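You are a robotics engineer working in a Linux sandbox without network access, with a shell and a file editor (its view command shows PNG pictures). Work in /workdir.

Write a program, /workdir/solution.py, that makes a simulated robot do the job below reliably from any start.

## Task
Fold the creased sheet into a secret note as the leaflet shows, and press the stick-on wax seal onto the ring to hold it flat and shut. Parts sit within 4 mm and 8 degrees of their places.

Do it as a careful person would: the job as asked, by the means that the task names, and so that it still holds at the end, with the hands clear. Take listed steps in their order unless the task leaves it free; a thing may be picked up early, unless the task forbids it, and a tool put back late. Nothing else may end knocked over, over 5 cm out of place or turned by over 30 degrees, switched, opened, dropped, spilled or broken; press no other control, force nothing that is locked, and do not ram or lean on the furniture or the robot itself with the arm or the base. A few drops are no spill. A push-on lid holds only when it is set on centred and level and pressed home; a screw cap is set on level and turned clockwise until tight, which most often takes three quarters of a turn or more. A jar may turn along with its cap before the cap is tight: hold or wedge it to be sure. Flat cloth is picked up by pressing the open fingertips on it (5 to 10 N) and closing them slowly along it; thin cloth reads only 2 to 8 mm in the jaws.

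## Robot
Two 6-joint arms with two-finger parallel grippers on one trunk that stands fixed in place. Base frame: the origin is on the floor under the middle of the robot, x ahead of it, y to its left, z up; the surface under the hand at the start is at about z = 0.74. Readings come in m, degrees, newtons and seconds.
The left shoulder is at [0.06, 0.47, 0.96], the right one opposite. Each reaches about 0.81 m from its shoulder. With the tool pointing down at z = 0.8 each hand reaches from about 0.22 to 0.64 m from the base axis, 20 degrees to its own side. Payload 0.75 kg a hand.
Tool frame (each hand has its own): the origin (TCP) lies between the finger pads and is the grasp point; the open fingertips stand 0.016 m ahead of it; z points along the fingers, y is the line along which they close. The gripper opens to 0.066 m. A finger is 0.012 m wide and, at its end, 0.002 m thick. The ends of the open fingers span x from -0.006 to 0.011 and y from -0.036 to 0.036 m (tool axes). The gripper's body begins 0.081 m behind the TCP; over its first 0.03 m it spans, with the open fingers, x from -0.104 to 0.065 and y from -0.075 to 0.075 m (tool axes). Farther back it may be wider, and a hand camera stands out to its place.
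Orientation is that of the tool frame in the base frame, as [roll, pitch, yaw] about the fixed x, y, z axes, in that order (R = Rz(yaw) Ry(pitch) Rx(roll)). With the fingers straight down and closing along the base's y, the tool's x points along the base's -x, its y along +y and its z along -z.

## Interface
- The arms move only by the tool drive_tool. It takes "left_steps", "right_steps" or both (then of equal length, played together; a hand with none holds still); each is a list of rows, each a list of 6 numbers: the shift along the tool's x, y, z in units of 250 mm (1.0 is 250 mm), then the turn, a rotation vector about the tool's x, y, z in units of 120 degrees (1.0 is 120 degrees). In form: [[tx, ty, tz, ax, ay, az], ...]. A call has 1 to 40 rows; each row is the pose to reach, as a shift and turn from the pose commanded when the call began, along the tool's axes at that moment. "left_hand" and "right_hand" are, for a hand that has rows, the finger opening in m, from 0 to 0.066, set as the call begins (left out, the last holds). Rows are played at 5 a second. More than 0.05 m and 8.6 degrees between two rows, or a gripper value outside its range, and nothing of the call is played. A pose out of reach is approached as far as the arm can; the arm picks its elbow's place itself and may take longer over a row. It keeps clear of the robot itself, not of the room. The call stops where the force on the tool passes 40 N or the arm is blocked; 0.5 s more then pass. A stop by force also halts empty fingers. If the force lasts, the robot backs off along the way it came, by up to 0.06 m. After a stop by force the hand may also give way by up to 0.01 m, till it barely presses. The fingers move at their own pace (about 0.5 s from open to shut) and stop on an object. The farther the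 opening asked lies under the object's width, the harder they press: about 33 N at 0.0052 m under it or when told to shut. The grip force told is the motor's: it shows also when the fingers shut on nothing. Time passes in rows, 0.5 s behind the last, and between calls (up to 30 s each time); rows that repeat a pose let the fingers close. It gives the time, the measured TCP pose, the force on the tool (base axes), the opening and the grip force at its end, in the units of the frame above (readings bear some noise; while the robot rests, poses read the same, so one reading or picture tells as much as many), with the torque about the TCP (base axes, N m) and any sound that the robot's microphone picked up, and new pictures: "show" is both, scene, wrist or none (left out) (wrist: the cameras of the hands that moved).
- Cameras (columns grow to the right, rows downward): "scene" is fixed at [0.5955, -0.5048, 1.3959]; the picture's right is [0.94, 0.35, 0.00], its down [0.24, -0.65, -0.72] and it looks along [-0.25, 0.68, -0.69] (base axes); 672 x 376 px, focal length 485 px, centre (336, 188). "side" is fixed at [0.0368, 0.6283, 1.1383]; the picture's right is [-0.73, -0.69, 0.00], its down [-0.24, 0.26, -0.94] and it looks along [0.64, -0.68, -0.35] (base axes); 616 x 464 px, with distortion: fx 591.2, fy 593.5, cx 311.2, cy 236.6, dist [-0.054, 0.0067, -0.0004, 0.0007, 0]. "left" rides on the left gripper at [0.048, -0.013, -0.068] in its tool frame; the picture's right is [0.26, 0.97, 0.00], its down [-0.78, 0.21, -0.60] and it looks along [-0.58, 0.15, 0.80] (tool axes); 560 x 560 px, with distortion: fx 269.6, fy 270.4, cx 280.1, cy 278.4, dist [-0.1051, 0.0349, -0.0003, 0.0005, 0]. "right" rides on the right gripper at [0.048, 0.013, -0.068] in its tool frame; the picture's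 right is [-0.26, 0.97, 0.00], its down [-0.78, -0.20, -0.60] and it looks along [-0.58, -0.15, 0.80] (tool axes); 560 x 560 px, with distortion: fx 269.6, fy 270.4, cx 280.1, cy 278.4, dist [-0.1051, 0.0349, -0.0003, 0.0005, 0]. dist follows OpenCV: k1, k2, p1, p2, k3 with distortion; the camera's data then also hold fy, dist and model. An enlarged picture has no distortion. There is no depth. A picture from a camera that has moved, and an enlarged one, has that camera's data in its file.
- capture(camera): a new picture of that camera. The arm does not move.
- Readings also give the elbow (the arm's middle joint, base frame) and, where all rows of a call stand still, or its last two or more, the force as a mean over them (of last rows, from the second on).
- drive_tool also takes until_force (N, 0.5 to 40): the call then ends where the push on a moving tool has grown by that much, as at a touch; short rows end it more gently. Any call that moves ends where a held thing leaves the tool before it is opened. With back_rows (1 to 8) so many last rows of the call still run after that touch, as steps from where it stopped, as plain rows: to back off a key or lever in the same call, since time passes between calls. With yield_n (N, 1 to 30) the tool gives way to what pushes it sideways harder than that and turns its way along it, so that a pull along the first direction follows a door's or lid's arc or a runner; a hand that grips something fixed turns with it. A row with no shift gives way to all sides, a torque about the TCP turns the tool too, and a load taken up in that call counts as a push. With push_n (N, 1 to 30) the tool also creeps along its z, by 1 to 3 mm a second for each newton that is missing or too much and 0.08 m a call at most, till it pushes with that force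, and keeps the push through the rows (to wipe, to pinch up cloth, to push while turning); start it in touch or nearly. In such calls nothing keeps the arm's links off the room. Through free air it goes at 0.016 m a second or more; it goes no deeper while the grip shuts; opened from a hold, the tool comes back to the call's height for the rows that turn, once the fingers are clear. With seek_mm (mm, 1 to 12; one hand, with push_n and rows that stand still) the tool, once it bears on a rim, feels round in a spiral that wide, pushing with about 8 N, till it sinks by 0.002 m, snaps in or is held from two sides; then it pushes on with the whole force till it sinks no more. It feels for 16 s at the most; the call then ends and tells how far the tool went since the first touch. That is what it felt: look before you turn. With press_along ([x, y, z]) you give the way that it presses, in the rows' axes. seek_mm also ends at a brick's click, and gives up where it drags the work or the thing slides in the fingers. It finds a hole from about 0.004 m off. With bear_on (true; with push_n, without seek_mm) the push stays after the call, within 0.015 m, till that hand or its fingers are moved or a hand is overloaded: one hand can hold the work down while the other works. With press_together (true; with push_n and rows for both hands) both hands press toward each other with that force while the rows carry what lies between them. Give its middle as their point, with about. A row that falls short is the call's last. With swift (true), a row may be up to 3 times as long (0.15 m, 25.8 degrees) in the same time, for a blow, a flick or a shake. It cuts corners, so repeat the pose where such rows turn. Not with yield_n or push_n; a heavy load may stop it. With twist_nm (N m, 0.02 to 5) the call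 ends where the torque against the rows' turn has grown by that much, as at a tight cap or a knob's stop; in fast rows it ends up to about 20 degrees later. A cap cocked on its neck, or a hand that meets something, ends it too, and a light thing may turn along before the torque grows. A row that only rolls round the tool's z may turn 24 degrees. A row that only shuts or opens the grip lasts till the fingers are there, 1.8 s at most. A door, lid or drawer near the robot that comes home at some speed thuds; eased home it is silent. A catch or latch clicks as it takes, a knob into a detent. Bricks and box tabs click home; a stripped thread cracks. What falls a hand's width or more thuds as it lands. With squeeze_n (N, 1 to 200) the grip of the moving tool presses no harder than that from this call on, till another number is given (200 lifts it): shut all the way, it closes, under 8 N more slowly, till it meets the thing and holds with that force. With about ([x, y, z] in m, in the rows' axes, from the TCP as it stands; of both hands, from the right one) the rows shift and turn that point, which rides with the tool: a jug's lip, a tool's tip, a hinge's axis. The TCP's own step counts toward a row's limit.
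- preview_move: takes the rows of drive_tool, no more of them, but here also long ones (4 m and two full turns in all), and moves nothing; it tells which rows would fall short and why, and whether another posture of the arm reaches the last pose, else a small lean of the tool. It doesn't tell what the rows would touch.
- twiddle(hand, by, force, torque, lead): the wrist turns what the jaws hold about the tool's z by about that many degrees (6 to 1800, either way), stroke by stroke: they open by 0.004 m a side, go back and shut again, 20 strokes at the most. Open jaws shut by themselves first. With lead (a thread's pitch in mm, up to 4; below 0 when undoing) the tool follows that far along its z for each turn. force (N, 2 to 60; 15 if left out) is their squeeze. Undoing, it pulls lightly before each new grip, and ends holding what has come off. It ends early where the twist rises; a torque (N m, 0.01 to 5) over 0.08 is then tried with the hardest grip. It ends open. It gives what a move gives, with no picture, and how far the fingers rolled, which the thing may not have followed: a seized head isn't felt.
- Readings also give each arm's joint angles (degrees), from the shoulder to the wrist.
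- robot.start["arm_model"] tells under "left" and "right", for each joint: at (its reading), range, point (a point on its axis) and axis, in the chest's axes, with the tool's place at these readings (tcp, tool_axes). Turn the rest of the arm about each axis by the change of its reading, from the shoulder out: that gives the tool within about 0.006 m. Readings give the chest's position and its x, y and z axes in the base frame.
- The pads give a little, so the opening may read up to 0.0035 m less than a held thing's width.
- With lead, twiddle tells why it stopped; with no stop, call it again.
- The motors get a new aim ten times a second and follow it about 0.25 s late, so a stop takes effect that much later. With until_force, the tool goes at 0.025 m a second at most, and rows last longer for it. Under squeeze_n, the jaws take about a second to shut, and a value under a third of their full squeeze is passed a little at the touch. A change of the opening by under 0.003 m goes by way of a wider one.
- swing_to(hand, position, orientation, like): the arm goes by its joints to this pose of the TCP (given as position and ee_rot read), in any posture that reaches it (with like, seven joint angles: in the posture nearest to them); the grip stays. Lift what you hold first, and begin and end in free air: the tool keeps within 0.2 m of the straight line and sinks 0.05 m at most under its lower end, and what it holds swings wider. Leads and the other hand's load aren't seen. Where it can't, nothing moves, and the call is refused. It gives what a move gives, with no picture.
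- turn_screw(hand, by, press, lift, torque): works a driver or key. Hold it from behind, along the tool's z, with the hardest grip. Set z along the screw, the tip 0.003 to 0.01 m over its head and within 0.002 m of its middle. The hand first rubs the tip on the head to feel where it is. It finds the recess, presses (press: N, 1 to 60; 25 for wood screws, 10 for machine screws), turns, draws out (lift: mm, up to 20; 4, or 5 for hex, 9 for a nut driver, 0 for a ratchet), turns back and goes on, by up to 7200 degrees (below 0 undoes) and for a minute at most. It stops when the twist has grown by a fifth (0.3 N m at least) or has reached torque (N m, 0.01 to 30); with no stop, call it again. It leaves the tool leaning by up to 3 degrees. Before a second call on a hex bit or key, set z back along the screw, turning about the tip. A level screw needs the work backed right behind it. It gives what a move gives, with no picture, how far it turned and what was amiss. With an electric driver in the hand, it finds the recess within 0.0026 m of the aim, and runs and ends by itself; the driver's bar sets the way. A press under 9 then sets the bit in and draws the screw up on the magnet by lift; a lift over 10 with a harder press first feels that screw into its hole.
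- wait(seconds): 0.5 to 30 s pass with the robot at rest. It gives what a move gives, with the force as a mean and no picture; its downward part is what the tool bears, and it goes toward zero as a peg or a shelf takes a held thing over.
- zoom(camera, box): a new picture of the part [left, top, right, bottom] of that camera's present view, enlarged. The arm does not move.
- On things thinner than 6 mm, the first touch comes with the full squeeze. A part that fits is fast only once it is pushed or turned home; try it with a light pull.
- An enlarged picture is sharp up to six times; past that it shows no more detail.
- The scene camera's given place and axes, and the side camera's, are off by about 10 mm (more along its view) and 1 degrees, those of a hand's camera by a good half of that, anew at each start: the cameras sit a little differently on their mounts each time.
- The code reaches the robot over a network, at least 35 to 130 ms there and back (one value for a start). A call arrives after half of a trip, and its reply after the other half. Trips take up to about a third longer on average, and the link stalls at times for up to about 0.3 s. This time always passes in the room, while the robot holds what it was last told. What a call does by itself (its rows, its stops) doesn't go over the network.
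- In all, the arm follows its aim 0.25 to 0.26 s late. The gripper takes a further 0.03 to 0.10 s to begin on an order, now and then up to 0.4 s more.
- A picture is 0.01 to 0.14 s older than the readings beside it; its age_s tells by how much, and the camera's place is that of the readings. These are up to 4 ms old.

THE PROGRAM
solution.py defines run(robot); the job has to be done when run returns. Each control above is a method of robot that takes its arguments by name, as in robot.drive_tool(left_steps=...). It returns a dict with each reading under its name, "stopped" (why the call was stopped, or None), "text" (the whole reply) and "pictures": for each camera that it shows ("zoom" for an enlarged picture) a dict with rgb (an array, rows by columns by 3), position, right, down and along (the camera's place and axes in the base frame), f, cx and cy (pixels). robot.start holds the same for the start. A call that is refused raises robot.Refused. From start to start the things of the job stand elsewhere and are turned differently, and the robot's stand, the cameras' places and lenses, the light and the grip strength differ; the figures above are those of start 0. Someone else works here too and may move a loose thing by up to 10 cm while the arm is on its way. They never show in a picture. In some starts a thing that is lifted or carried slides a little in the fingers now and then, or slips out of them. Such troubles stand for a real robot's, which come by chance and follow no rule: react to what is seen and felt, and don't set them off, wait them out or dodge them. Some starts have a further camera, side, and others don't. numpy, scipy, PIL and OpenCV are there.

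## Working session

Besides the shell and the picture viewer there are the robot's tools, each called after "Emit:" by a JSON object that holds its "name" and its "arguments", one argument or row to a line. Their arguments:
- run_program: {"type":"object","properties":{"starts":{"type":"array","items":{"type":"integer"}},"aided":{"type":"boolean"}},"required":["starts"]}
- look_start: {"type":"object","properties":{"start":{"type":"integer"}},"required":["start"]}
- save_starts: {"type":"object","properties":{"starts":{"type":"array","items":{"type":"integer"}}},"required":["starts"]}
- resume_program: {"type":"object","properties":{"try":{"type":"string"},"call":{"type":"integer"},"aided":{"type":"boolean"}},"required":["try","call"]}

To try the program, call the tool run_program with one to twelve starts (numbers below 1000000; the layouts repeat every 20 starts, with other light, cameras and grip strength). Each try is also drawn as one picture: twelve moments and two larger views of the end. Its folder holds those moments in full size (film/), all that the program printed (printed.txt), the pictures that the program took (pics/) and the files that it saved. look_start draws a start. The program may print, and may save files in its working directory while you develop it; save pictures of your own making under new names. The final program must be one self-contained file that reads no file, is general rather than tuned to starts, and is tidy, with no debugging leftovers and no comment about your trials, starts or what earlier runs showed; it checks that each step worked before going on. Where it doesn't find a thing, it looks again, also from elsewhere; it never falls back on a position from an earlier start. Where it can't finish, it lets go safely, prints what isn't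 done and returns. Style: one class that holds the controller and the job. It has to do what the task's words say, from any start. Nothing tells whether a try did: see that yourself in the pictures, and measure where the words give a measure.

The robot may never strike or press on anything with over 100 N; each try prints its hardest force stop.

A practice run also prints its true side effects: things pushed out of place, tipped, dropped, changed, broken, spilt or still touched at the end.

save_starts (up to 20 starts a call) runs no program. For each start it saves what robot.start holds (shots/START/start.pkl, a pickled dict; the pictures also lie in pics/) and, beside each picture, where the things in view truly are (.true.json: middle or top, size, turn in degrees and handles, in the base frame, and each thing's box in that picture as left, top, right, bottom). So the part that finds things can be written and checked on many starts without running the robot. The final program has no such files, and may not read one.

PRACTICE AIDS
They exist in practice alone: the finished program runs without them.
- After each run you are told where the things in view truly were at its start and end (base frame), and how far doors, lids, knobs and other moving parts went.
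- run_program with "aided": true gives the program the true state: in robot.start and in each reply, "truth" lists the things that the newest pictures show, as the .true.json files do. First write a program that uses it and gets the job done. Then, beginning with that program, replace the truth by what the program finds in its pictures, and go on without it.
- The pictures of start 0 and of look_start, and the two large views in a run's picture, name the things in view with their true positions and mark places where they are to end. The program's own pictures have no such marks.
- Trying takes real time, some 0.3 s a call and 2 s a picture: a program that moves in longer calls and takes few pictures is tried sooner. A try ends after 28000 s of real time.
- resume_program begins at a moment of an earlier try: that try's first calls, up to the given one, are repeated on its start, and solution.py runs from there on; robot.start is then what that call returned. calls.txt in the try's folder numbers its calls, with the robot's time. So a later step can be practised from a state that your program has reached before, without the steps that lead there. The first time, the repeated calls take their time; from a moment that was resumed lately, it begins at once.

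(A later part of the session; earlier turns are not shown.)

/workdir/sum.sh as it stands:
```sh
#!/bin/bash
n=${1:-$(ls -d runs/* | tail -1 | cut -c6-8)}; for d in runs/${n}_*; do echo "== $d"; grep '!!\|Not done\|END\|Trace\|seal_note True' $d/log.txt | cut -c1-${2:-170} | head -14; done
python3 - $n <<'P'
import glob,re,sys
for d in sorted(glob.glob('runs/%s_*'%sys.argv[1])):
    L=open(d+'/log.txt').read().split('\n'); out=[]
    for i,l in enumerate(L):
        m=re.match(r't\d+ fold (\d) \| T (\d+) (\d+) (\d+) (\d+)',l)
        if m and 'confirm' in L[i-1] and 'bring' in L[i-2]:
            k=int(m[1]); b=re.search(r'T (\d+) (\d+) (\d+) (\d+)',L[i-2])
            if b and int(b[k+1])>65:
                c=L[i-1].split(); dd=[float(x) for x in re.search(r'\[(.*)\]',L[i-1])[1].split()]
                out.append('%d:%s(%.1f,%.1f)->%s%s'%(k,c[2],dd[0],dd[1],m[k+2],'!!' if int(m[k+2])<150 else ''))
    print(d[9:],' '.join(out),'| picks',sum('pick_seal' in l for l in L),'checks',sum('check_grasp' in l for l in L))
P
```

Emit:
{"name": "run_program", "arguments": {
  "starts": [123,127,128,131,132,137,138,139,120,125,135,136],
  "aided": true
}}

```text
start 123: the program ran to its end; ended at 877 s after 452 calls; force stops 0; side effects: none; picture: runs/051_start123/film.png
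truly, at the start (base frame, m): creased sheet middle [0.438, 0.161, 0.74], turned -93.0 degrees; stick-on wax seal middle [0.276, -0.177, 0.787], turned -64.0 degrees; creased sheet front flap middle [0.362, 0.166, 0.75], turned to 17.8 degrees (shut 180.0, open 0.0); creased sheet left corner middle [0.352, 0.284, 0.751], turned to -16.0 degrees (shut -180.0, open 0.0); seal holder middle [0.304, -0.163, 0.762], turned -64.0 degrees; creased sheet hem middle [0.509, 0.157, 0.749], turned to 19.9 degrees (shut 180.0, open 0.0); creased sheet right corner middle [0.338, 0.05, 0.751], turned to -16.0 degrees (shut -180.0, open 0.0); grooved post middle [0.33, -0.365, 0.785], turned -180.0 degrees; grooved post middle [0.265, -0.365, 0.785], turned 0.0 degrees; leaflet middle [0.687, -0.059, 0.873], turned -88.0 degrees; grooved post middle [0.33, -0.43, 0.785], turned -90.0 degrees; grooved post middle [0.265, -0.43, 0.785], turned -90.0 degrees; post box roof middle [0.46, -0.395, 0.765], turned -90.0 degrees
truly, at the end (base frame, m): creased sheet middle [0.34, 0.024, 0.74], turned 0.0 degrees; stick-on wax seal middle [0.34, 0.007, 0.744], turned 0.0 degrees; grooved post middle [0.33, -0.365, 0.785], turned -180.0 degrees; grooved post middle [0.265, -0.365, 0.785], turned 0.0 degrees; grooved post middle [0.33, -0.43, 0.785], turned -90.0 degrees; grooved post middle [0.265, -0.43, 0.785], turned -90.0 degrees; seal holder middle [0.304, -0.163, 0.762], turned -64.0 degrees; post box roof middle [0.46, -0.395, 0.765], turned -90.0 degrees; post box base middle [0.385, -0.57, 0.75], turned -90.0 degrees; creased sheet hem middle [0.341, 0.043, 0.742], turned to 180.0 degrees (shut 180.0, open 0.0); creased sheet front flap middle [0.34, 0.009, 0.741], turned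 to 179.9 degrees (shut 180.0, open 0.0); creased sheet left corner middle [0.245, 0.004, 0.741], turned to -180.0 degrees (shut -180.0, open 0.0); creased sheet right corner middle [0.436, 0.003, 0.741], turned to -180.0 degrees (shut -180.0, open 0.0)
truly, parts that move: creased sheet front flap turns from 180 (shut) to 0 (open) degrees: 17.8 at the start, 17.8 to 180.1 on the way, 179.9 at the end; creased sheet left corner turns from -180 (shut) to 0 (open) degrees: -16 at the start, -180.1 to -16 on the way, -180 at the end; creased sheet hem turns from 180 (shut) to 0 (open) degrees: 19.9 at the start, 17 to 180.1 on the way, 180 at the end; creased sheet right corner turns from -180 (shut) to 0 (open) degrees: -16 at the start, -180.1 to -16 on the way, -180 at the end

start 127: the program ran to its end; ended at 882 s after 421 calls; force stops 0; side effects: none; picture: runs/051_start127/film.png
truly, at the start (base frame, m): creased sheet middle [0.48, 0.078, 0.74], turned 172.0 degrees; stick-on wax seal middle [0.493, -0.181, 0.787], turned -78.0 degrees; creased sheet right corner middle [0.377, 0.187, 0.751], turned to -16.0 degrees (shut -180.0, open 0.0); creased sheet front flap middle [0.491, 0.154, 0.75], turned to 17.8 degrees (shut 180.0, open 0.0); creased sheet hem middle [0.47, 0.008, 0.749], turned to 19.9 degrees (shut 180.0, open 0.0); creased sheet left corner middle [0.61, 0.154, 0.751], turned to -16.0 degrees (shut -180.0, open 0.0); seal holder middle [0.523, -0.175, 0.762], turned -78.0 degrees; grooved post middle [0.365, -0.365, 0.785], turned 0.0 degrees; grooved post middle [0.43, -0.365, 0.785], turned 180.0 degrees; grooved post middle [0.365, -0.43, 0.785], turned -90.0 degrees; grooved post middle [0.43, -0.43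, 0.785], turned -90.0 degrees
truly, at the end (base frame, m): creased sheet middle [0.418, -0.028, 0.74], turned 1.0 degrees; stick-on wax seal middle [0.418, -0.045, 0.744], turned 1.0 degrees; grooved post middle [0.365, -0.365, 0.785], turned 0.0 degrees; grooved post middle [0.43, -0.365, 0.785], turned 180.0 degrees; grooved post middle [0.365, -0.43, 0.785], turned -90.0 degrees; grooved post middle [0.43, -0.43, 0.785], turned -90.0 degrees; seal holder middle [0.523, -0.174, 0.762], turned -78.0 degrees; post box roof middle [0.56, -0.395, 0.765], turned -90.0 degrees; creased sheet left corner middle [0.323, -0.05, 0.741], turned to -179.9 degrees (shut -180.0, open 0.0); creased sheet front flap middle [0.419, -0.043, 0.741], turned to 180.0 degrees (shut 180.0, open 0.0); post box base middle [0.485, -0.57, 0.75], turned -90.0 degrees; creased sheet hem middle [0.418, -0.009, 0.742], turned to 180.0 degrees (shut 180.0, open 0.0); creased sheet right corner middle [0.514, -0.047, 0.741], turned to -179.9 degrees (shut -180.0, open 0.0)
truly, parts that move: creased sheet right corner turns from -180 (shut) to 0 (open) degrees: -16 at the start, -180.1 to -16 on the way, -179.9 at the end; creased sheet front flap turns from 180 (shut) to 0 (open) degrees: 17.8 at the start, 17.8 to 180.1 on the way, 180 at the end; creased sheet hem turns from 180 (shut) to 0 (open) degrees: 19.9 at the start, 18.9 to 180.1 on the way, 180 at the end; creased sheet left corner turns from -180 (shut) to 0 (open) degrees: -16 at the start, -180.1 to -16 on the way, -179.9 at the end

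start 128: the program ran to its end; ended at 907 s after 458 calls; force stops 0; side effects: none; picture: runs/051_start128/film.png
truly, at the start (base frame, m): creased sheet middle [0.427, 0.132, 0.74], turned -112.0 degrees; stick-on wax seal middle [0.417, -0.134, 0.787], turned -61.0 degrees; creased sheet front flap middle [0.357, 0.16, 0.75], turned to 17.9 degrees (shut 180.0, open 0.0); creased sheet right corner middle [0.297, 0.058, 0.751], turned to -16.0 degrees (shut -180.0, open 0.0); creased sheet left corner middle [0.384, 0.276, 0.751], turned to -16.0 degrees (shut -180.0, open 0.0); creased sheet hem middle [0.494, 0.106, 0.749], turned to 20.0 degrees (shut 180.0, open 0.0); grooved post middle [0.315, -0.315, 0.785], turned 0.0 degrees; seal holder middle [0.444, -0.119, 0.762], turned -61.0 degrees; grooved post middle [0.38, -0.315, 0.785], turned 180.0 degrees; grooved post middle [0.315, -0.38, 0.785], turned -90.0 degrees; leaflet middle [0.674, 0.102, 0.873], turned -83.0 degrees; grooved post middle [0.38, -0.38, 0.785], turned -90.0 degrees
truly, at the end (base frame, m): creased sheet middle [0.344, 0.036, 0.74], turned 1.0 degrees; stick-on wax seal middle [0.344, 0.017, 0.744], turned 1.0 degrees; grooved post middle [0.315, -0.315, 0.785], turned 0.0 degrees; grooved post middle [0.38, -0.315, 0.785], turned 180.0 degrees; grooved post middle [0.315, -0.38, 0.785], turned -90.0 degrees; grooved post middle [0.38, -0.38, 0.785], turned -90.0 degrees; post box roof middle [0.51, -0.345, 0.765], turned -90.0 degrees; seal holder middle [0.444, -0.119, 0.762], turned -61.0 degrees; post box base middle [0.435, -0.52, 0.75], turned -90.0 degrees; creased sheet hem middle [0.344, 0.055, 0.742], turned to 180.0 degrees (shut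 180.0, open 0.0); creased sheet front flap middle [0.345, 0.021, 0.741], turned to 180.0 degrees (shut 180.0, open 0.0); creased sheet left corner middle [0.249, 0.014, 0.741], turned to -179.8 degrees (shut -180.0, open 0.0); creased sheet right corner middle [0.44, 0.017, 0.741], turned to -179.8 degrees (shut -180.0, open 0.0); leaflet middle [0.674, 0.102, 0.873], turned -83.0 degrees; slotted wall middle [0.328, -0.705, 0.783], turned -90.0 degrees; plywood wall middle [0.366, -0.705, 0.783], turned -90.0 degrees
truly, parts that move: creased sheet front flap turns from 180 (shut) to 0 (open) degrees: 17.9 at the start, 17.9 to 180.1 on the way, 180 at the end; creased sheet right corner turns from -180 (shut) to 0 (open) degrees: -16 at the start, -180.1 to -16 on the way, -179.8 at the end; creased sheet left corner turns from -180 (shut) to 0 (open) degrees: -16 at the start, -180.1 to -16 on the way, -179.8 at the end; creased sheet hem turns from 180 (shut) to 0 (open) degrees: 20 at the start, 19.7 to 180.1 on the way, 180 at the end

start 131: the program ran to its end; ended at 958 s after 504 calls; force stops 0; side effects: none; picture: runs/051_start131/film.png
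truly, at the start (base frame, m): creased sheet middle [0.396, 0.058, 0.74], turned -110.0 degrees; stick-on wax seal middle [0.517, -0.184, 0.787], turned -69.0 degrees; creased sheet front flap middle [0.324, 0.084, 0.75], turned to 17.9 degrees (shut 180.0, open 0.0); seal holder middle [0.546, -0.173, 0.762], turned -69.0 degrees; creased sheet left corner middle [0.35, 0.2, 0.751], turned to -16.0 degrees (shut -180.0, open 0.0); creased sheet right corner middle [0.268, -0.02, 0.751], turned to -16.0 degrees (shut -180.0, open 0.0); creased sheet hem middle [0.463, 0.033, 0.749], turned to 20.0 degrees (shut 180.0, open 0.0); grooved post middle [0.38, -0.415, 0.785], turned 180.0 degrees; grooved post middle [0.315, -0.415, 0.785], turned 0.0 degrees; grooved post middle [0.38, -0.48, 0.785], turned -90.0 degrees; post box roof middle [0.51, -0.445, 0.765], turned -90.0 degrees; leaflet middle [0.732, 0.09, 0.873], turned -86.0 degrees
truly, at the end (base frame, m): creased sheet middle [0.351, 0.025, 0.74], turned 2.0 degrees; stick-on wax seal middle [0.351, 0.006, 0.744], turned -4.0 degrees; grooved post middle [0.315, -0.415, 0.785], turned 0.0 degrees; grooved post middle [0.38, -0.415, 0.785], turned 180.0 degrees; grooved post middle [0.315, -0.48, 0.785], turned -90.0 degrees; grooved post middle [0.38, -0.48, 0.785], turned -90.0 degrees; post box roof middle [0.51, -0.445, 0.765], turned -90.0 degrees; seal holder middle [0.546, -0.172, 0.762], turned -69.0 degrees; creased sheet hem middle [0.35, 0.044, 0.742], turned to 180.0 degrees (shut 180.0, open 0.0); creased sheet front flap middle [0.351, 0.01, 0.741], turned to 180.0 degrees (shut 180.0, open 0.0); creased sheet left corner middle [0.256, 0.001, 0.741], turned to -179.9 degrees (shut -180.0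, open 0.0); post box base middle [0.435, -0.62, 0.75], turned -90.0 degrees; creased sheet right corner middle [0.447, 0.009, 0.741], turned to -179.9 degrees (shut -180.0, open 0.0)
truly, parts that move: creased sheet front flap turns from 180 (shut) to 0 (open) degrees: 17.9 at the start, 17.9 to 180.1 on the way, 180 at the end; creased sheet left corner turns from -180 (shut) to 0 (open) degrees: -16 at the start, -180.1 to -16 on the way, -179.9 at the end; creased sheet right corner turns from -180 (shut) to 0 (open) degrees: -16 at the start, -180.1 to -16 on the way, -179.9 at the end; creased sheet hem turns from 180 (shut) to 0 (open) degrees: 20 at the start, 19.3 to 180.1 on the way, 180 at the end

start 132: the program ran to its end; ended at 876 s after 429 calls; force stops 0; side effects: none; picture: runs/051_start132/film.png
truly, at the start (base frame, m): creased sheet middle [0.467, 0.042, 0.74], turned -92.0 degrees; stick-on wax seal middle [0.343, -0.218, 0.787], turned -90.0 degrees; creased sheet front flap middle [0.391, 0.045, 0.75], turned to 17.9 degrees (shut 180.0, open 0.0); creased sheet left corner middle [0.379, 0.163, 0.751], turned to -16.0 degrees (shut -180.0, open 0.0); creased sheet right corner middle [0.37, -0.072, 0.751], turned to -16.0 degrees (shut -180.0, open 0.0); seal holder middle [0.374, -0.217, 0.762], turned -90.0 degrees; creased sheet hem middle [0.539, 0.039, 0.749], turned to 20.0 degrees (shut 180.0, open 0.0); grooved post middle [0.315, -0.415, 0.785], turned 0.0 degrees; grooved post middle [0.38, -0.415, 0.785], turned 180.0 degrees; leaflet middle [0.706, 0.005, 0.873], turned -89.0 degrees; grooved post middle [0.315, -0.48, 0.785], turned -90.0 degrees; grooved post middle [0.38, -0.48, 0.785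], turned -90.0 degrees
truly, at the end (base frame, m): creased sheet middle [0.37, 0.025, 0.74], turned 0.0 degrees; stick-on wax seal middle [0.369, 0.007, 0.744], turned 0.0 degrees; grooved post middle [0.315, -0.415, 0.785], turned 0.0 degrees; grooved post middle [0.38, -0.415, 0.785], turned 180.0 degrees; seal holder middle [0.375, -0.217, 0.762], turned -90.0 degrees; grooved post middle [0.315, -0.48, 0.785], turned -90.0 degrees; grooved post middle [0.38, -0.48, 0.785], turned -90.0 degrees; post box roof middle [0.51, -0.445, 0.765], turned -90.0 degrees; creased sheet hem middle [0.37, 0.044, 0.742], turned to 180.0 degrees (shut 180.0, open 0.0); creased sheet front flap middle [0.37, 0.01, 0.741], turned to 180.0 degrees (shut 180.0, open 0.0); creased sheet left corner middle [0.274, 0.004, 0.741], turned to -179.9 degrees (shut -180.0, open 0.0); post box base middle [0.435, -0.62, 0.75], turned -90.0 degrees; creased sheet right corner middle [0.465, 0.005, 0.741], turned to -179.9 degrees (shut -180.0, open 0.0)
truly, parts that move: creased sheet front flap turns from 180 (shut) to 0 (open) degrees: 17.9 at the start, 17.9 to 180.1 on the way, 180 at the end; creased sheet left corner turns from -180 (shut) to 0 (open) degrees: -16 at the start, -180.1 to -16 on the way, -179.9 at the end; creased sheet right corner turns from -180 (shut) to 0 (open) degrees: -16 at the start, -180.1 to -16 on the way, -179.9 at the end; creased sheet hem turns from 180 (shut) to 0 (open) degrees: 20 at the start, 19 to 180.1 on the way, 180 at the end

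start 137: the program ran to its end; ended at 938 s after 481 calls; force stops 0; side effects: none; picture: runs/051_start137/film.png
truly, at the start (base frame, m): creased sheet middle [0.383, 0.138, 0.74], turned 93.0 degrees; stick-on wax seal middle [0.443, -0.168, 0.787], turned -80.0 degrees; seal holder middle [0.474, -0.163, 0.762], turned -80.0 degrees; creased sheet hem middle [0.312, 0.135, 0.749], turned to 19.9 degrees (shut 180.0, open 0.0); creased sheet front flap middle [0.459, 0.142, 0.75], turned to 17.8 degrees (shut 180.0, open 0.0); creased sheet right corner middle [0.47, 0.26, 0.751], turned to -16.0 degrees (shut -180.0, open 0.0); creased sheet left corner middle [0.482, 0.026, 0.751], turned to -16.0 degrees (shut -180.0, open 0.0); grooved post middle [0.38, -0.415, 0.785], turned 180.0 degrees; grooved post middle [0.315, -0.415, 0.785], turned 0.0 degrees; grooved post middle [0.38, -0.48, 0.785], turned -90.0 degrees; grooved post middle [0.315, -0.48, 0.785], turned -90.0 degrees; post box roof middle [0.51, -0.445, 0.765], turned -90.0 degrees; leaflet middle [0.719, 0.061, 0.873], turned -74.0 degrees
truly, at the end (base frame, m): creased sheet middle [0.35, 0.023, 0.74], turned 5.0 degrees; stick-on wax seal middle [0.351, 0.005, 0.744], turned 4.0 degrees; grooved post middle [0.315, -0.415, 0.785], turned 0.0 degrees; grooved post middle [0.38, -0.415, 0.785], turned 180.0 degrees; grooved post middle [0.315, -0.48, 0.785], turned -90.0 degrees; grooved post middle [0.38, -0.48, 0.785], turned -90.0 degrees; seal holder middle [0.474, -0.163, 0.762], turned -80.0 degrees; post box roof middle [0.51, -0.445, 0.765], turned -90.0 degrees; creased sheet hem middle [0.349, 0.042, 0.742], turned to 180.0 degrees (shut 180.0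, open 0.0); creased sheet front flap middle [0.351, 0.008, 0.741], turned to 180.0 degrees (shut 180.0, open 0.0); creased sheet left corner middle [0.256, -0.005, 0.741], turned to -179.9 degrees (shut -180.0, open 0.0); post box base middle [0.435, -0.62, 0.75], turned -90.0 degrees; creased sheet right corner middle [0.447, 0.01, 0.741], turned to -179.9 degrees (shut -180.0, open 0.0)
truly, parts that move: creased sheet hem turns from 180 (shut) to 0 (open) degrees: 19.9 at the start, 16.9 to 180.1 on the way, 180 at the end; creased sheet front flap turns from 180 (shut) to 0 (open) degrees: 17.8 at the start, 17.1 to 180.1 on the way, 180 at the end; creased sheet right corner turns from -180 (shut) to 0 (open) degrees: -16 at the start, -180.1 to -16 on the way, -179.9 at the end; creased sheet left corner turns from -180 (shut) to 0 (open) degrees: -16 at the start, -180.1 to -16 on the way, -179.9 at the end

start 138: the program ran to its end; ended at 903 s after 463 calls; force stops 0; side effects: none; picture: runs/051_start138/film.png
truly, at the start (base frame, m): creased sheet middle [0.367, 0.074, 0.74], turned -95.0 degrees; stick-on wax seal middle [0.477, -0.107, 0.787], turned -66.0 degrees; seal holder middle [0.506, -0.094, 0.762], turned -66.0 degrees; creased sheet right corner middle [0.265, -0.035, 0.751], turned to -16.0 degrees (shut -180.0, open 0.0); grooved post middle [0.33, -0.365, 0.785], turned 180.0 degrees; creased sheet hem middle [0.439, 0.068, 0.749], turned to 20.0 degrees (shut 180.0, open 0.0); creased sheet left corner middle [0.285, 0.199, 0.751], turned to -16.0 degrees (shut -180.0, open 0.0); creased sheet front flap middle [0.292, 0.081, 0.75], turned to 17.9 degrees (shut 180.0, open 0.0); grooved post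 middle [0.265, -0.365, 0.785], turned 0.0 degrees; post box roof middle [0.46, -0.395, 0.765], turned -90.0 degrees; leaflet middle [0.695, -0.014, 0.873], turned -91.0 degrees; grooved post middle [0.33, -0.43, 0.785], turned -90.0 degrees; grooved post middle [0.265, -0.43, 0.785], turned -90.0 degrees
truly, at the end (base frame, m): creased sheet middle [0.35, 0.038, 0.74], turned 2.0 degrees; stick-on wax seal middle [0.351, 0.019, 0.744], turned 3.0 degrees; grooved post middle [0.33, -0.365, 0.785], turned 180.0 degrees; grooved post middle [0.265, -0.365, 0.785], turned 0.0 degrees; grooved post middle [0.33, -0.43, 0.785], turned -90.0 degrees; grooved post middle [0.265, -0.43, 0.785], turned -90.0 degrees; post box roof middle [0.46, -0.395, 0.765], turned -90.0 degrees; creased sheet hem middle [0.349, 0.057, 0.742], turned to 180.0 degrees (shut 180.0, open 0.0); post box base middle [0.385, -0.57, 0.75], turned -90.0 degrees; seal holder middle [0.506, -0.094, 0.762], turned -66.0 degrees; creased sheet front flap middle [0.351, 0.023, 0.741], turned to 180.0 degrees (shut 180.0, open 0.0); creased sheet left corner middle [0.255, 0.014, 0.741], turned to -179.8 degrees (shut -180.0, open 0.0); creased sheet right corner middle [0.447, 0.022, 0.741], turned to -179.8 degrees (shut -180.0, open 0.0)
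truly, parts that move: creased sheet right corner turns from -180 (shut) to 0 (open) degrees: -16 at the start, -180.1 to -16 on the way, -179.8 at the end; creased sheet hem turns from 180 (shut) to 0 (open) degrees: 20 at the start, 19 to 180.1 on the way, 180 at the end; creased sheet left corner turns from -180 (shut) to 0 (open) degrees: -16 at the start, -180.1 to -15.9 on the way, -179.8 at the end; creased sheet front flap turns from 180 (shut) to 0 (open) degrees: 17.9 at the start, 17.9 to 180.1 on the way, 180 at the end

start 139: the program ran to its end; ended at 908 s after 445 calls; force stops 0; side effects: none; picture: runs/051_start139/film.png
truly, at the start (base frame, m): creased sheet middle [0.412, 0.103, 0.74], turned 9.0 degrees; stick-on wax seal middle [0.42, -0.077, 0.787], turned -127.0 degrees; creased sheet left corner middle [0.311, -0.008, 0.751], turned to -16.0 degrees (shut -180.0, open 0.0); seal holder middle [0.445, -0.096, 0.762], turned -127.0 degrees; creased sheet front flap middle [0.424, 0.028, 0.75], turned to 17.8 degrees (shut 180.0, open 0.0); creased sheet hem middle [0.4, 0.173, 0.749], turned to 19.9 degrees (shut 180.0, open 0.0); grooved post middle [0.315, -0.315, 0.785], turned 0.0 degrees; grooved post middle [0.38, -0.315, 0.785], turned 180.0 degrees; creased sheet right corner middle [0.542, 0.03, 0.751], turned to -16.0 degrees (shut -180.0, open 0.0); grooved post middle [0.315, -0.38, 0.785], turned -90.0 degrees; grooved post middle [0.38, -0.38, 0.785], turned -90.0 degrees; post box roof middle [0.51, -0.345, 0.765], turned -90.0 degrees; leaflet middle [0.763, -0.006, 0.873], turned -87.0 degrees
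truly, at the end (base frame, m): creased sheet middle [0.374, 0.022, 0.74], turned 11.0 degrees; stick-on wax seal middle [0.377, 0.004, 0.744], turned 12.0 degrees; grooved post middle [0.315, -0.315, 0.785], turned 0.0 degrees; grooved post middle [0.38, -0.315, 0.785], turned 180.0 degrees; grooved post middle [0.315, -0.38, 0.785], turned -90.0 degrees; grooved post middle [0.38, -0.38, 0.785], turned -90.0 degrees; post box roof middle [0.51, -0.345, 0.765], turned -90.0 degrees; post box base middle [0.435, -0.52, 0.75], turned -90.0 degrees; seal holder middle [0.445, -0.096, 0.762], turned -127.0 degrees; creased sheet hem middle [0.37, 0.04, 0.742], turned to 180.0 degrees (shut 180.0, open 0.0); creased sheet left corner middle [0.284, -0.017, 0.741], turned to -179.9 degrees (shut -180.0, open 0.0); creased sheet front flap middle [0.377, 0.007, 0.741], turned to 180.0 degrees (shut 180.0, open 0.0); creased sheet right corner middle [0.472, 0.021, 0.741], turned to -179.9 degrees (shut -180.0, open 0.0); slotted wall middle [0.328, -0.705, 0.783], turned -90.0 degrees; plywood wall middle [0.366, -0.705, 0.783], turned -90.0 degrees; plywood wall middle [0.404, -0.705, 0.783], turned -90.0 degrees
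truly, parts that move: creased sheet left corner turns from -180 (shut) to 0 (open) degrees: -16 at the start, -180.1 to -16 on the way, -179.9 at the end; creased sheet front flap turns from 180 (shut) to 0 (open) degrees: 17.8 at the start, 17.2 to 180.1 on the way, 180 at the end; creased sheet hem turns from 180 (shut) to 0 (open) degrees: 19.9 at the start, 19.4 to 180.1 on the way, 180 at the end; creased sheet right corner turns from -180 (shut) to 0 (open) degrees: -16 at the start, -180.1 to -16 on the way, -179.9 at the end

start 120: the program ran to its end; ended at 916 s after 469 calls; force stops 0; side effects: none; picture: runs/051_start120/film.png
truly, at the start (base frame, m): creased sheet middle [0.486, 0.108, 0.74], turned 97.0 degrees; stick-on wax seal middle [0.503, -0.147, 0.787], turned -65.0 degrees; creased sheet hem middle [0.414, 0.1, 0.749], turned to 19.9 degrees (shut 180.0, open 0.0); creased sheet front flap middle [0.561, 0.118, 0.75], turned to 17.8 degrees (shut 180.0, open 0.0); creased sheet right corner middle [0.563, 0.236, 0.751], turned to -16.0 degrees (shut -180.0, open 0.0); seal holder middle [0.531, -0.133, 0.762], turned -65.0 degrees; creased sheet left corner middle [0.592, 0.003, 0.751], turned to -16.0 degrees (shut -180.0, open 0.0); grooved post middle [0.315, -0.365, 0.785], turned 0.0 degrees; leaflet middle [0.728, 0.113, 0.873], turned -86.0 degrees; grooved post middle [0.38, -0.365, 0.785], turned -180.0 degrees; grooved post middle [0.315, -0.43, 0.785], turned -90.0 degrees; grooved post middle [0.38, -0.43, 0.785], turned -90.0 degrees
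truly, at the end (base frame, m): creased sheet middle [0.351, 0.018, 0.74], turned 3.0 degrees; stick-on wax seal middle [0.352, 0.002, 0.744], turned 3.0 degrees; grooved post middle [0.315, -0.365, 0.785], turned 0.0 degrees; grooved post middle [0.38, -0.365, 0.785], turned -180.0 degrees; grooved post middle [0.315, -0.43, 0.785], turned -90.0 degrees; grooved post middle [0.38, -0.43, 0.785], turned -90.0 degrees; post box roof middle [0.51, -0.395, 0.765], turned -90.0 degrees; seal holder middle [0.531, -0.133, 0.762], turned -65.0 degrees; creased sheet hem middle [0.349, 0.037, 0.742], turned to 180.0 degrees (shut 180.0, open 0.0); post box base middle [0.435, -0.57, 0.75], turned -90.0 degrees; creased sheet front flap middle [0.351, 0.004, 0.741], turned to 179.9 degrees (shut 180.0, open 0.0); creased sheet left corner middle [0.256, -0.008, 0.741], turned to -179.9 degrees (shut -180.0, open 0.0); creased sheet right corner middle [0.447, 0.004, 0.741], turned to -179.9 degrees (shut -180.0, open 0.0)
truly, parts that move: creased sheet hem turns from 180 (shut) to 0 (open) degrees: 19.9 at the start, 18.9 to 180.1 on the way, 180 at the end; creased sheet front flap turns from 180 (shut) to 0 (open) degrees: 17.8 at the start, 16.9 to 180.1 on the way, 179.9 at the end; creased sheet right corner turns from -180 (shut) to 0 (open) degrees: -16 at the start, -180.1 to -16 on the way, -179.9 at the end; creased sheet left corner turns from -180 (shut) to 0 (open) degrees: -16 at the start, -180.1 to -16 on the way, -179.9 at the end

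start 125: the program ran to its end; ended at 952 s after 488 calls; force stops 0; side effects: none; picture: runs/051_start125/film.png
truly, at the start (base frame, m): creased sheet middle [0.427, 0.242, 0.74], turned -71.0 degrees; stick-on wax seal middle [0.382, -0.127, 0.787], turned -119.0 degrees; creased sheet front flap middle [0.355, 0.216, 0.75], turned to 17.8 degrees (shut 180.0, open 0.0); creased sheet left corner middle [0.301, 0.321, 0.751], turned to -16.0 degrees (shut -180.0, open 0.0); creased sheet right corner middle [0.379, 0.1, 0.751], turned to -16.0 degrees (shut -180.0, open 0.0); creased sheet hem middle [0.495, 0.265, 0.749], turned to 19.9 degrees (shut 180.0, open 0.0); seal holder middle [0.409, -0.142, 0.762], turned -119.0 degrees; grooved post middle [0.265, -0.315, 0.785], turned 0.0 degrees; grooved post middle [0.33, -0.315, 0.785], turned -180.0 degrees; leaflet middle [0.668, -0.014, 0.873], turned -99.0 degrees
truly, at the end (base frame, m): creased sheet middle [0.355, 0.036, 0.74], turned 3.0 degrees; stick-on wax seal middle [0.356, 0.019, 0.744], turned 3.0 degrees; grooved post middle [0.33, -0.315, 0.785], turned -180.0 degrees; grooved post middle [0.265, -0.315, 0.785], turned 0.0 degrees; grooved post middle [0.33, -0.38, 0.785], turned -90.0 degrees; grooved post middle [0.265, -0.38, 0.785], turned -90.0 degrees; post box roof middle [0.46, -0.345, 0.765], turned -90.0 degrees; seal holder middle [0.408, -0.142, 0.762], turned -118.0 degrees; post box base middle [0.385, -0.52, 0.75], turned -90.0 degrees; creased sheet hem middle [0.354, 0.055, 0.742], turned to 180.1 degrees (shut 180.0, open 0.0); creased sheet front flap middle [0.355, 0.021, 0.741], turned to 179.9 degrees (shut 180.0, open 0.0); creased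 sheet left corner middle [0.26, 0.011, 0.741], turned to -180.0 degrees (shut -180.0, open 0.0); creased sheet right corner middle [0.451, 0.02, 0.741], turned to -180.0 degrees (shut -180.0, open 0.0); plywood wall middle [0.316, -0.705, 0.783], turned -90.0 degrees; plywood wall middle [0.354, -0.705, 0.783], turned -90.0 degrees; slotted wall middle [0.278, -0.705, 0.783], turned -90.0 degrees
truly, parts that move: creased sheet front flap turns from 180 (shut) to 0 (open) degrees: 17.8 at the start, 17.8 to 180.1 on the way, 179.9 at the end; creased sheet left corner turns from -180 (shut) to 0 (open) degrees: -16 at the start, -180.1 to -16 on the way, -180 at the end; creased sheet right corner turns from -180 (shut) to 0 (open) degrees: -16 at the start, -180.1 to -16 on the way, -180 at the end; creased sheet hem turns from 180 (shut) to 0 (open) degrees: 19.9 at the start, 19.3 to 180.1 on the way, 180.1 at the end

start 135: the program ran to its end; ended at 1041 s after 520 calls; force stops 0; side effects: none; picture: runs/051_start135/film.png
truly, at the start (base frame, m): creased sheet middle [0.408, 0.175, 0.74], turned 105.0 degrees; stick-on wax seal middle [0.382, -0.158, 0.787], turned -88.0 degrees; creased sheet right corner middle [0.467, 0.312, 0.751], turned to -16.0 degrees (shut -180.0, open 0.0); seal holder middle [0.414, -0.157, 0.762], turned -88.0 degrees; creased sheet front flap middle [0.481, 0.194, 0.75], turned to 17.8 degrees (shut 180.0, open 0.0); creased sheet hem middle [0.338, 0.156, 0.749], turned to 19.9 degrees (shut 180.0, open 0.0); creased sheet left corner middle [0.527, 0.085, 0.751], turned to -16.0 degrees (shut -180.0, open 0.0); grooved post middle [0.265, -0.365, 0.785], turned 0.0 degrees; grooved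 post middle [0.33, -0.365, 0.785], turned 180.0 degrees; leaflet middle [0.662, -0.042, 0.873], turned -86.0 degrees
truly, at the end (base frame, m): creased sheet middle [0.359, 0.018, 0.74], turned 8.0 degrees; stick-on wax seal middle [0.361, 0.002, 0.744], turned 7.0 degrees; grooved post middle [0.33, -0.365, 0.785], turned 180.0 degrees; grooved post middle [0.265, -0.365, 0.785], turned 0.0 degrees; grooved post middle [0.33, -0.43, 0.785], turned -90.0 degrees; grooved post middle [0.265, -0.43, 0.785], turned -90.0 degrees; post box roof middle [0.46, -0.395, 0.765], turned -90.0 degrees; seal holder middle [0.414, -0.157, 0.762], turned -88.0 degrees; post box base middle [0.385, -0.57, 0.75], turned -90.0 degrees; creased sheet hem middle [0.356, 0.037, 0.742], turned to 180.0 degrees (shut 180.0, open 0.0); creased sheet left corner middle [0.266, -0.015, 0.741], turned to -179.9 degrees (shut -180.0, open 0.0); creased sheet front flap middle [0.361, 0.004, 0.741], turned to 180.0 degrees (shut 180.0, open 0.0); creased sheet right corner middle [0.456, 0.012, 0.741], turned to -179.9 degrees (shut -180.0, open 0.0)
truly, parts that move: creased sheet right corner turns from -180 (shut) to 0 (open) degrees: -16 at the start, -180.1 to -16 on the way, -179.9 at the end; creased sheet front flap turns from 180 (shut) to 0 (open) degrees: 17.8 at the start, 17 to 180.1 on the way, 180 at the end; creased sheet hem turns from 180 (shut) to 0 (open) degrees: 19.9 at the start, 19.2 to 180.1 on the way, 180 at the end; creased sheet left corner turns from -180 (shut) to 0 (open) degrees: -16 at the start, -180.1 to -15.8 on the way, -179.9 at the end

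start 136: the program ran to its end; ended at 1127 s after 578 calls; force stops 0; side effects: none; picture: runs/051_start136/film.png
truly, at the start (base frame, m): creased sheet middle [0.364, 0.035, 0.74], turned -91.0 degrees; stick-on wax seal middle [0.319, -0.23, 0.787], turned -114.0 degrees; seal holder middle [0.348, -0.243, 0.762], turned -114.0 degrees; creased sheet front flap middle [0.289, 0.037, 0.75], turned to 17.8 degrees (shut 180.0, open 0.0); creased sheet left corner middle [0.274, 0.155, 0.751], turned to -16.0 degrees (shut -180.0, open 0.0); creased sheet hem middle [0.436, 0.034, 0.749], turned to 19.9 degrees (shut 180.0, open 0.0); creased sheet right corner middle [0.269, -0.08, 0.751], turned to -16.0 degrees (shut -180.0, open 0.0); grooved post middle [0.33, -0.465, 0.785], turned -180.0 degrees; grooved post middle [0.265, -0.465, 0.785], turned 0.0 degrees; leaflet middle [0.614, -0.008, 0.873], turned -79.0 degrees; grooved post middle [0.33, -0.53, 0.785], turned -90.0 degrees; grooved post middle [0.265, -0.53, 0.785], turned -90.0 degrees; post box roof middle [0.46, -0.495, 0.765], turned -90.0 degrees
truly, at the end (base frame, m): creased sheet middle [0.34, -0.014, 0.74], turned 0.0 degrees; stick-on wax seal middle [0.339, -0.032, 0.744], turned 1.0 degrees; seal holder middle [0.348, -0.243, 0.762], turned -114.0 degrees; grooved post middle [0.33, -0.465, 0.785], turned -180.0 degrees; grooved post middle [0.265, -0.465, 0.785], turned 0.0 degrees; grooved post middle [0.33, -0.53, 0.785], turned -90.0 degrees; grooved post middle [0.265, -0.53, 0.785], turned -90.0 degrees; post box roof middle [0.46, -0.495, 0.765], turned -90.0 degrees; creased sheet front flap middle [0.34, -0.029, 0.741], turned to 180.0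 degrees (shut 180.0, open 0.0); creased sheet left corner middle [0.244, -0.035, 0.741], turned to -179.9 degrees (shut -180.0, open 0.0); creased sheet right corner middle [0.436, -0.033, 0.741], turned to -179.9 degrees (shut -180.0, open 0.0); creased sheet hem middle [0.34, 0.005, 0.742], turned to 180.0 degrees (shut 180.0, open 0.0); post box base middle [0.385, -0.67, 0.75], turned -90.0 degrees; leaflet middle [0.614, -0.008, 0.873], turned -79.0 degrees
truly, parts that move: creased sheet front flap turns from 180 (shut) to 0 (open) degrees: 17.8 at the start, 16.5 to 180.1 on the way, 180 at the end; creased sheet left corner turns from -180 (shut) to 0 (open) degrees: -16 at the start, -180.1 to -16 on the way, -179.9 at the end; creased sheet hem turns from 180 (shut) to 0 (open) degrees: 19.9 at the start, 18 to 180.1 on the way, 180 at the end; creased sheet right corner turns from -180 (shut) to 0 (open) degrees: -16 at the start, -180.1 to -16 on the way, -179.9 at the end
```

```bash
cd /workdir; ./sum.sh 051; mkdir -p old/v051; cp p?.py core.py old/v051/
```

```text
== runs/051_start120
t912 seal_note True miss 2.0 | TS [0.352, 0.002, 0.744] 3.0 1 | T 180 180 180 180 (351 18 3)
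END t916 | T 180 180 180 180 (351 18 3) | TS [0.352, 0.002, 0.744] 3.0 1 real 688
== runs/051_start123
t873 seal_note True miss 1.1 | TS [0.34, 0.007, 0.744] 0.0 2 | T 180 180 180 180 (340 24 0)
END t877 | T 180 180 180 180 (340 24 0) | TS [0.34, 0.007, 0.744] 0.0 2 real 646
== runs/051_start125
!! t789 glide RuntimeError('the right hand was stopped: stopped in row 2 (right hand): the held thing left the tool; the commanded pose is now the measured one') | T 180 
t947 seal_note True miss 1.6 | TS [0.356, 0.019, 0.744] 3.0 2 | T 180 180 180 180 (355 36 3)
END t952 | T 180 180 180 180 (355 36 3) | TS [0.356, 0.019, 0.744] 3.0 2 real 696
== runs/051_start127
t878 seal_note True miss 1.0 | TS [0.418, -0.045, 0.744] 1.0 2 | T 180 180 180 180 (418 -28 1)
END t882 | T 180 180 180 180 (418 -28 1) | TS [0.418, -0.045, 0.744] 1.0 2 real 639
== runs/051_start128
t903 seal_note True miss 0.5 | TS [0.344, 0.017, 0.744] 1.0 2 | T 180 180 180 180 (344 36 1)
END t907 | T 180 180 180 180 (344 36 1) | TS [0.344, 0.017, 0.744] 1.0 2 real 663
== runs/051_start131
t954 seal_note True miss 0.7 | TS [0.351, 0.006, 0.744] -4.0 2 | T 180 180 180 180 (351 25 2)
END t958 | T 180 180 180 180 (351 25 2) | TS [0.351, 0.006, 0.744] -4.0 2 real 682
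== runs/051_start132
t872 seal_note True miss 0.2 | TS [0.369, 0.007, 0.744] 0.0 2 | T 180 180 180 180 (370 25 0)
END t876 | T 180 180 180 180 (370 25 0) | TS [0.369, 0.007, 0.744] 0.0 2 real 621
== runs/051_start135
t1036 seal_note True miss 1.7 | TS [0.361, 0.002, 0.744] 7.0 0 | T 180 180 180 180 (359 18 8)
END t1041 | T 180 180 180 180 (359 18 8) | TS [0.361, 0.002, 0.744] 7.0 0 real 779
== runs/051_start136
!! t231 bear RuntimeError('the left hand was stopped: out of reach') | T 48 16 16 21 (354 7 -1) ["left hand out of reach, approached as far as the arm can: row 3 (row 3: 
!! t569 bring RuntimeError('there is no room for both hands') | T 175 162 16 20 (319 -3 -3) []
!! t618 bring RuntimeError('there is no room for both hands') | T 175 162 16 20 (318 -4 -3) []
t1123 seal_note True miss 1.1 | TS [0.339, -0.032, 0.744] 1.0 2 | T 180 180 180 180 (340 -14 0)
END t1127 | T 180 180 180 180 (340 -14 0) | TS [0.339, -0.032, 0.744] 1.0 2 real 774
== runs/051_start137
!! t445 glide RuntimeError('the left hand was stopped: out of reach') | T 180 162 16 18 (434 41 2) ['left hand out of reach, approached as far as the arm can: row 1 (row 
t934 seal_note True miss 0.7 | TS [0.351, 0.005, 0.744] 4.0 2 | T 180 180 180 180 (350 23 5)
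END t938 | T 180 180 180 180 (350 23 5) | TS [0.351, 0.005, 0.744] 4.0 2 real 683
== runs/051_start138
t899 seal_note True miss 1.1 | TS [0.351, 0.019, 0.744] 3.0 0 | T 180 180 180 180 (350 38 2)
END t903 | T 180 180 180 180 (350 38 2) | TS [0.351, 0.019, 0.744] 3.0 0 real 668
== runs/051_start139
t904 seal_note True miss 0.6 | TS [0.377, 0.004, 0.744] 12.0 2 | T 180 180 180 180 (374 22 11)
END t908 | T 180 180 180 180 (374 22 11) | TS [0.377, 0.004, 0.744] 12.0 2 real 633
start120 0:85/0(0.5,-0.6)->175 1:70/2(1.1,2.1)->162 2:80/0(2.3,1.9)->162 3:73/9(0.8,1.6)->171 | picks 1 checks 5
start123 0:84/5(0.3,-0.4)->175 1:153/1(0.1,3.8)->162 2:119/0(-0.8,0.4)->162 3:112/13(3.7,3.9)->171 | picks 1 checks 3
start125 0:85/3(-1.1,-1.2)->175 1:152/0(0.1,3.0)->162 2:76/0(1.3,1.1)->162 3:84/5(0.9,1.8)->171 | picks 2 checks 3
start127 0:129/12(-0.5,-0.3)->175 1:70/0(1.3,1.0)->162 2:127/0(1.1,2.4)->162 3:71/3(-0.0,1.8)->171 | picks 1 checks 3
start128 0:101/1(-0.3,-0.7)->175 1:73/0(2.2,1.3)->162 2:77/0(0.7,2.8)->162 3:66/0(0.7,2.6)->171 | picks 1 checks 3
start131 0:129/0(0.4,-0.6)->175 1:152/1(1.3,4.2)->162 2:92/0(0.8,1.8)->162 3:105/10(-0.6,2.2)->171 | picks 1 checks 7
start132 0:116/3(0.5,-1.3)->175 1:150/0(0.6,4.3)->162 2:141/0(1.1,1.4)->162 3:85/9(1.0,1.1)->171 | picks 1 checks 3
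start135 0:77/6(1.4,-0.2)->175 1:64/0(-0.2,4.7)->108!! 1:63/0(0.2,4.6)->162 2:73/0(1.6,0.7)->162 3:112/12(-1.0,0.3)->171 | picks 1 checks 5
start136 0:69/9(0.3,-0.7)->175 1:93/1(0.7,1.3)->162 2:49/0(1.9,3.7)->162 3:73/20(0.0,0.0)->171 | picks 1 checks 5
start137 0:92/0(-0.0,-0.7)->175 2:78/1(1.2,-0.2)->162 3:65/10(0.7,0.7)->171 | picks 1 checks 3
start138 0:75/0(1.2,-0.7)->175 1:151/5(1.1,3.3)->162 2:73/0(1.3,1.6)->162 3:79/5(1.6,1.1)->171 | picks 1 checks 3
start139 0:72/20(0.0,0.0)->175 1:61/1(1.0,2.1)->162 2:73/0(1.8,-0.4)->162 3:74/1(0.2,1.3)->171 | picks 1 checks 3
```

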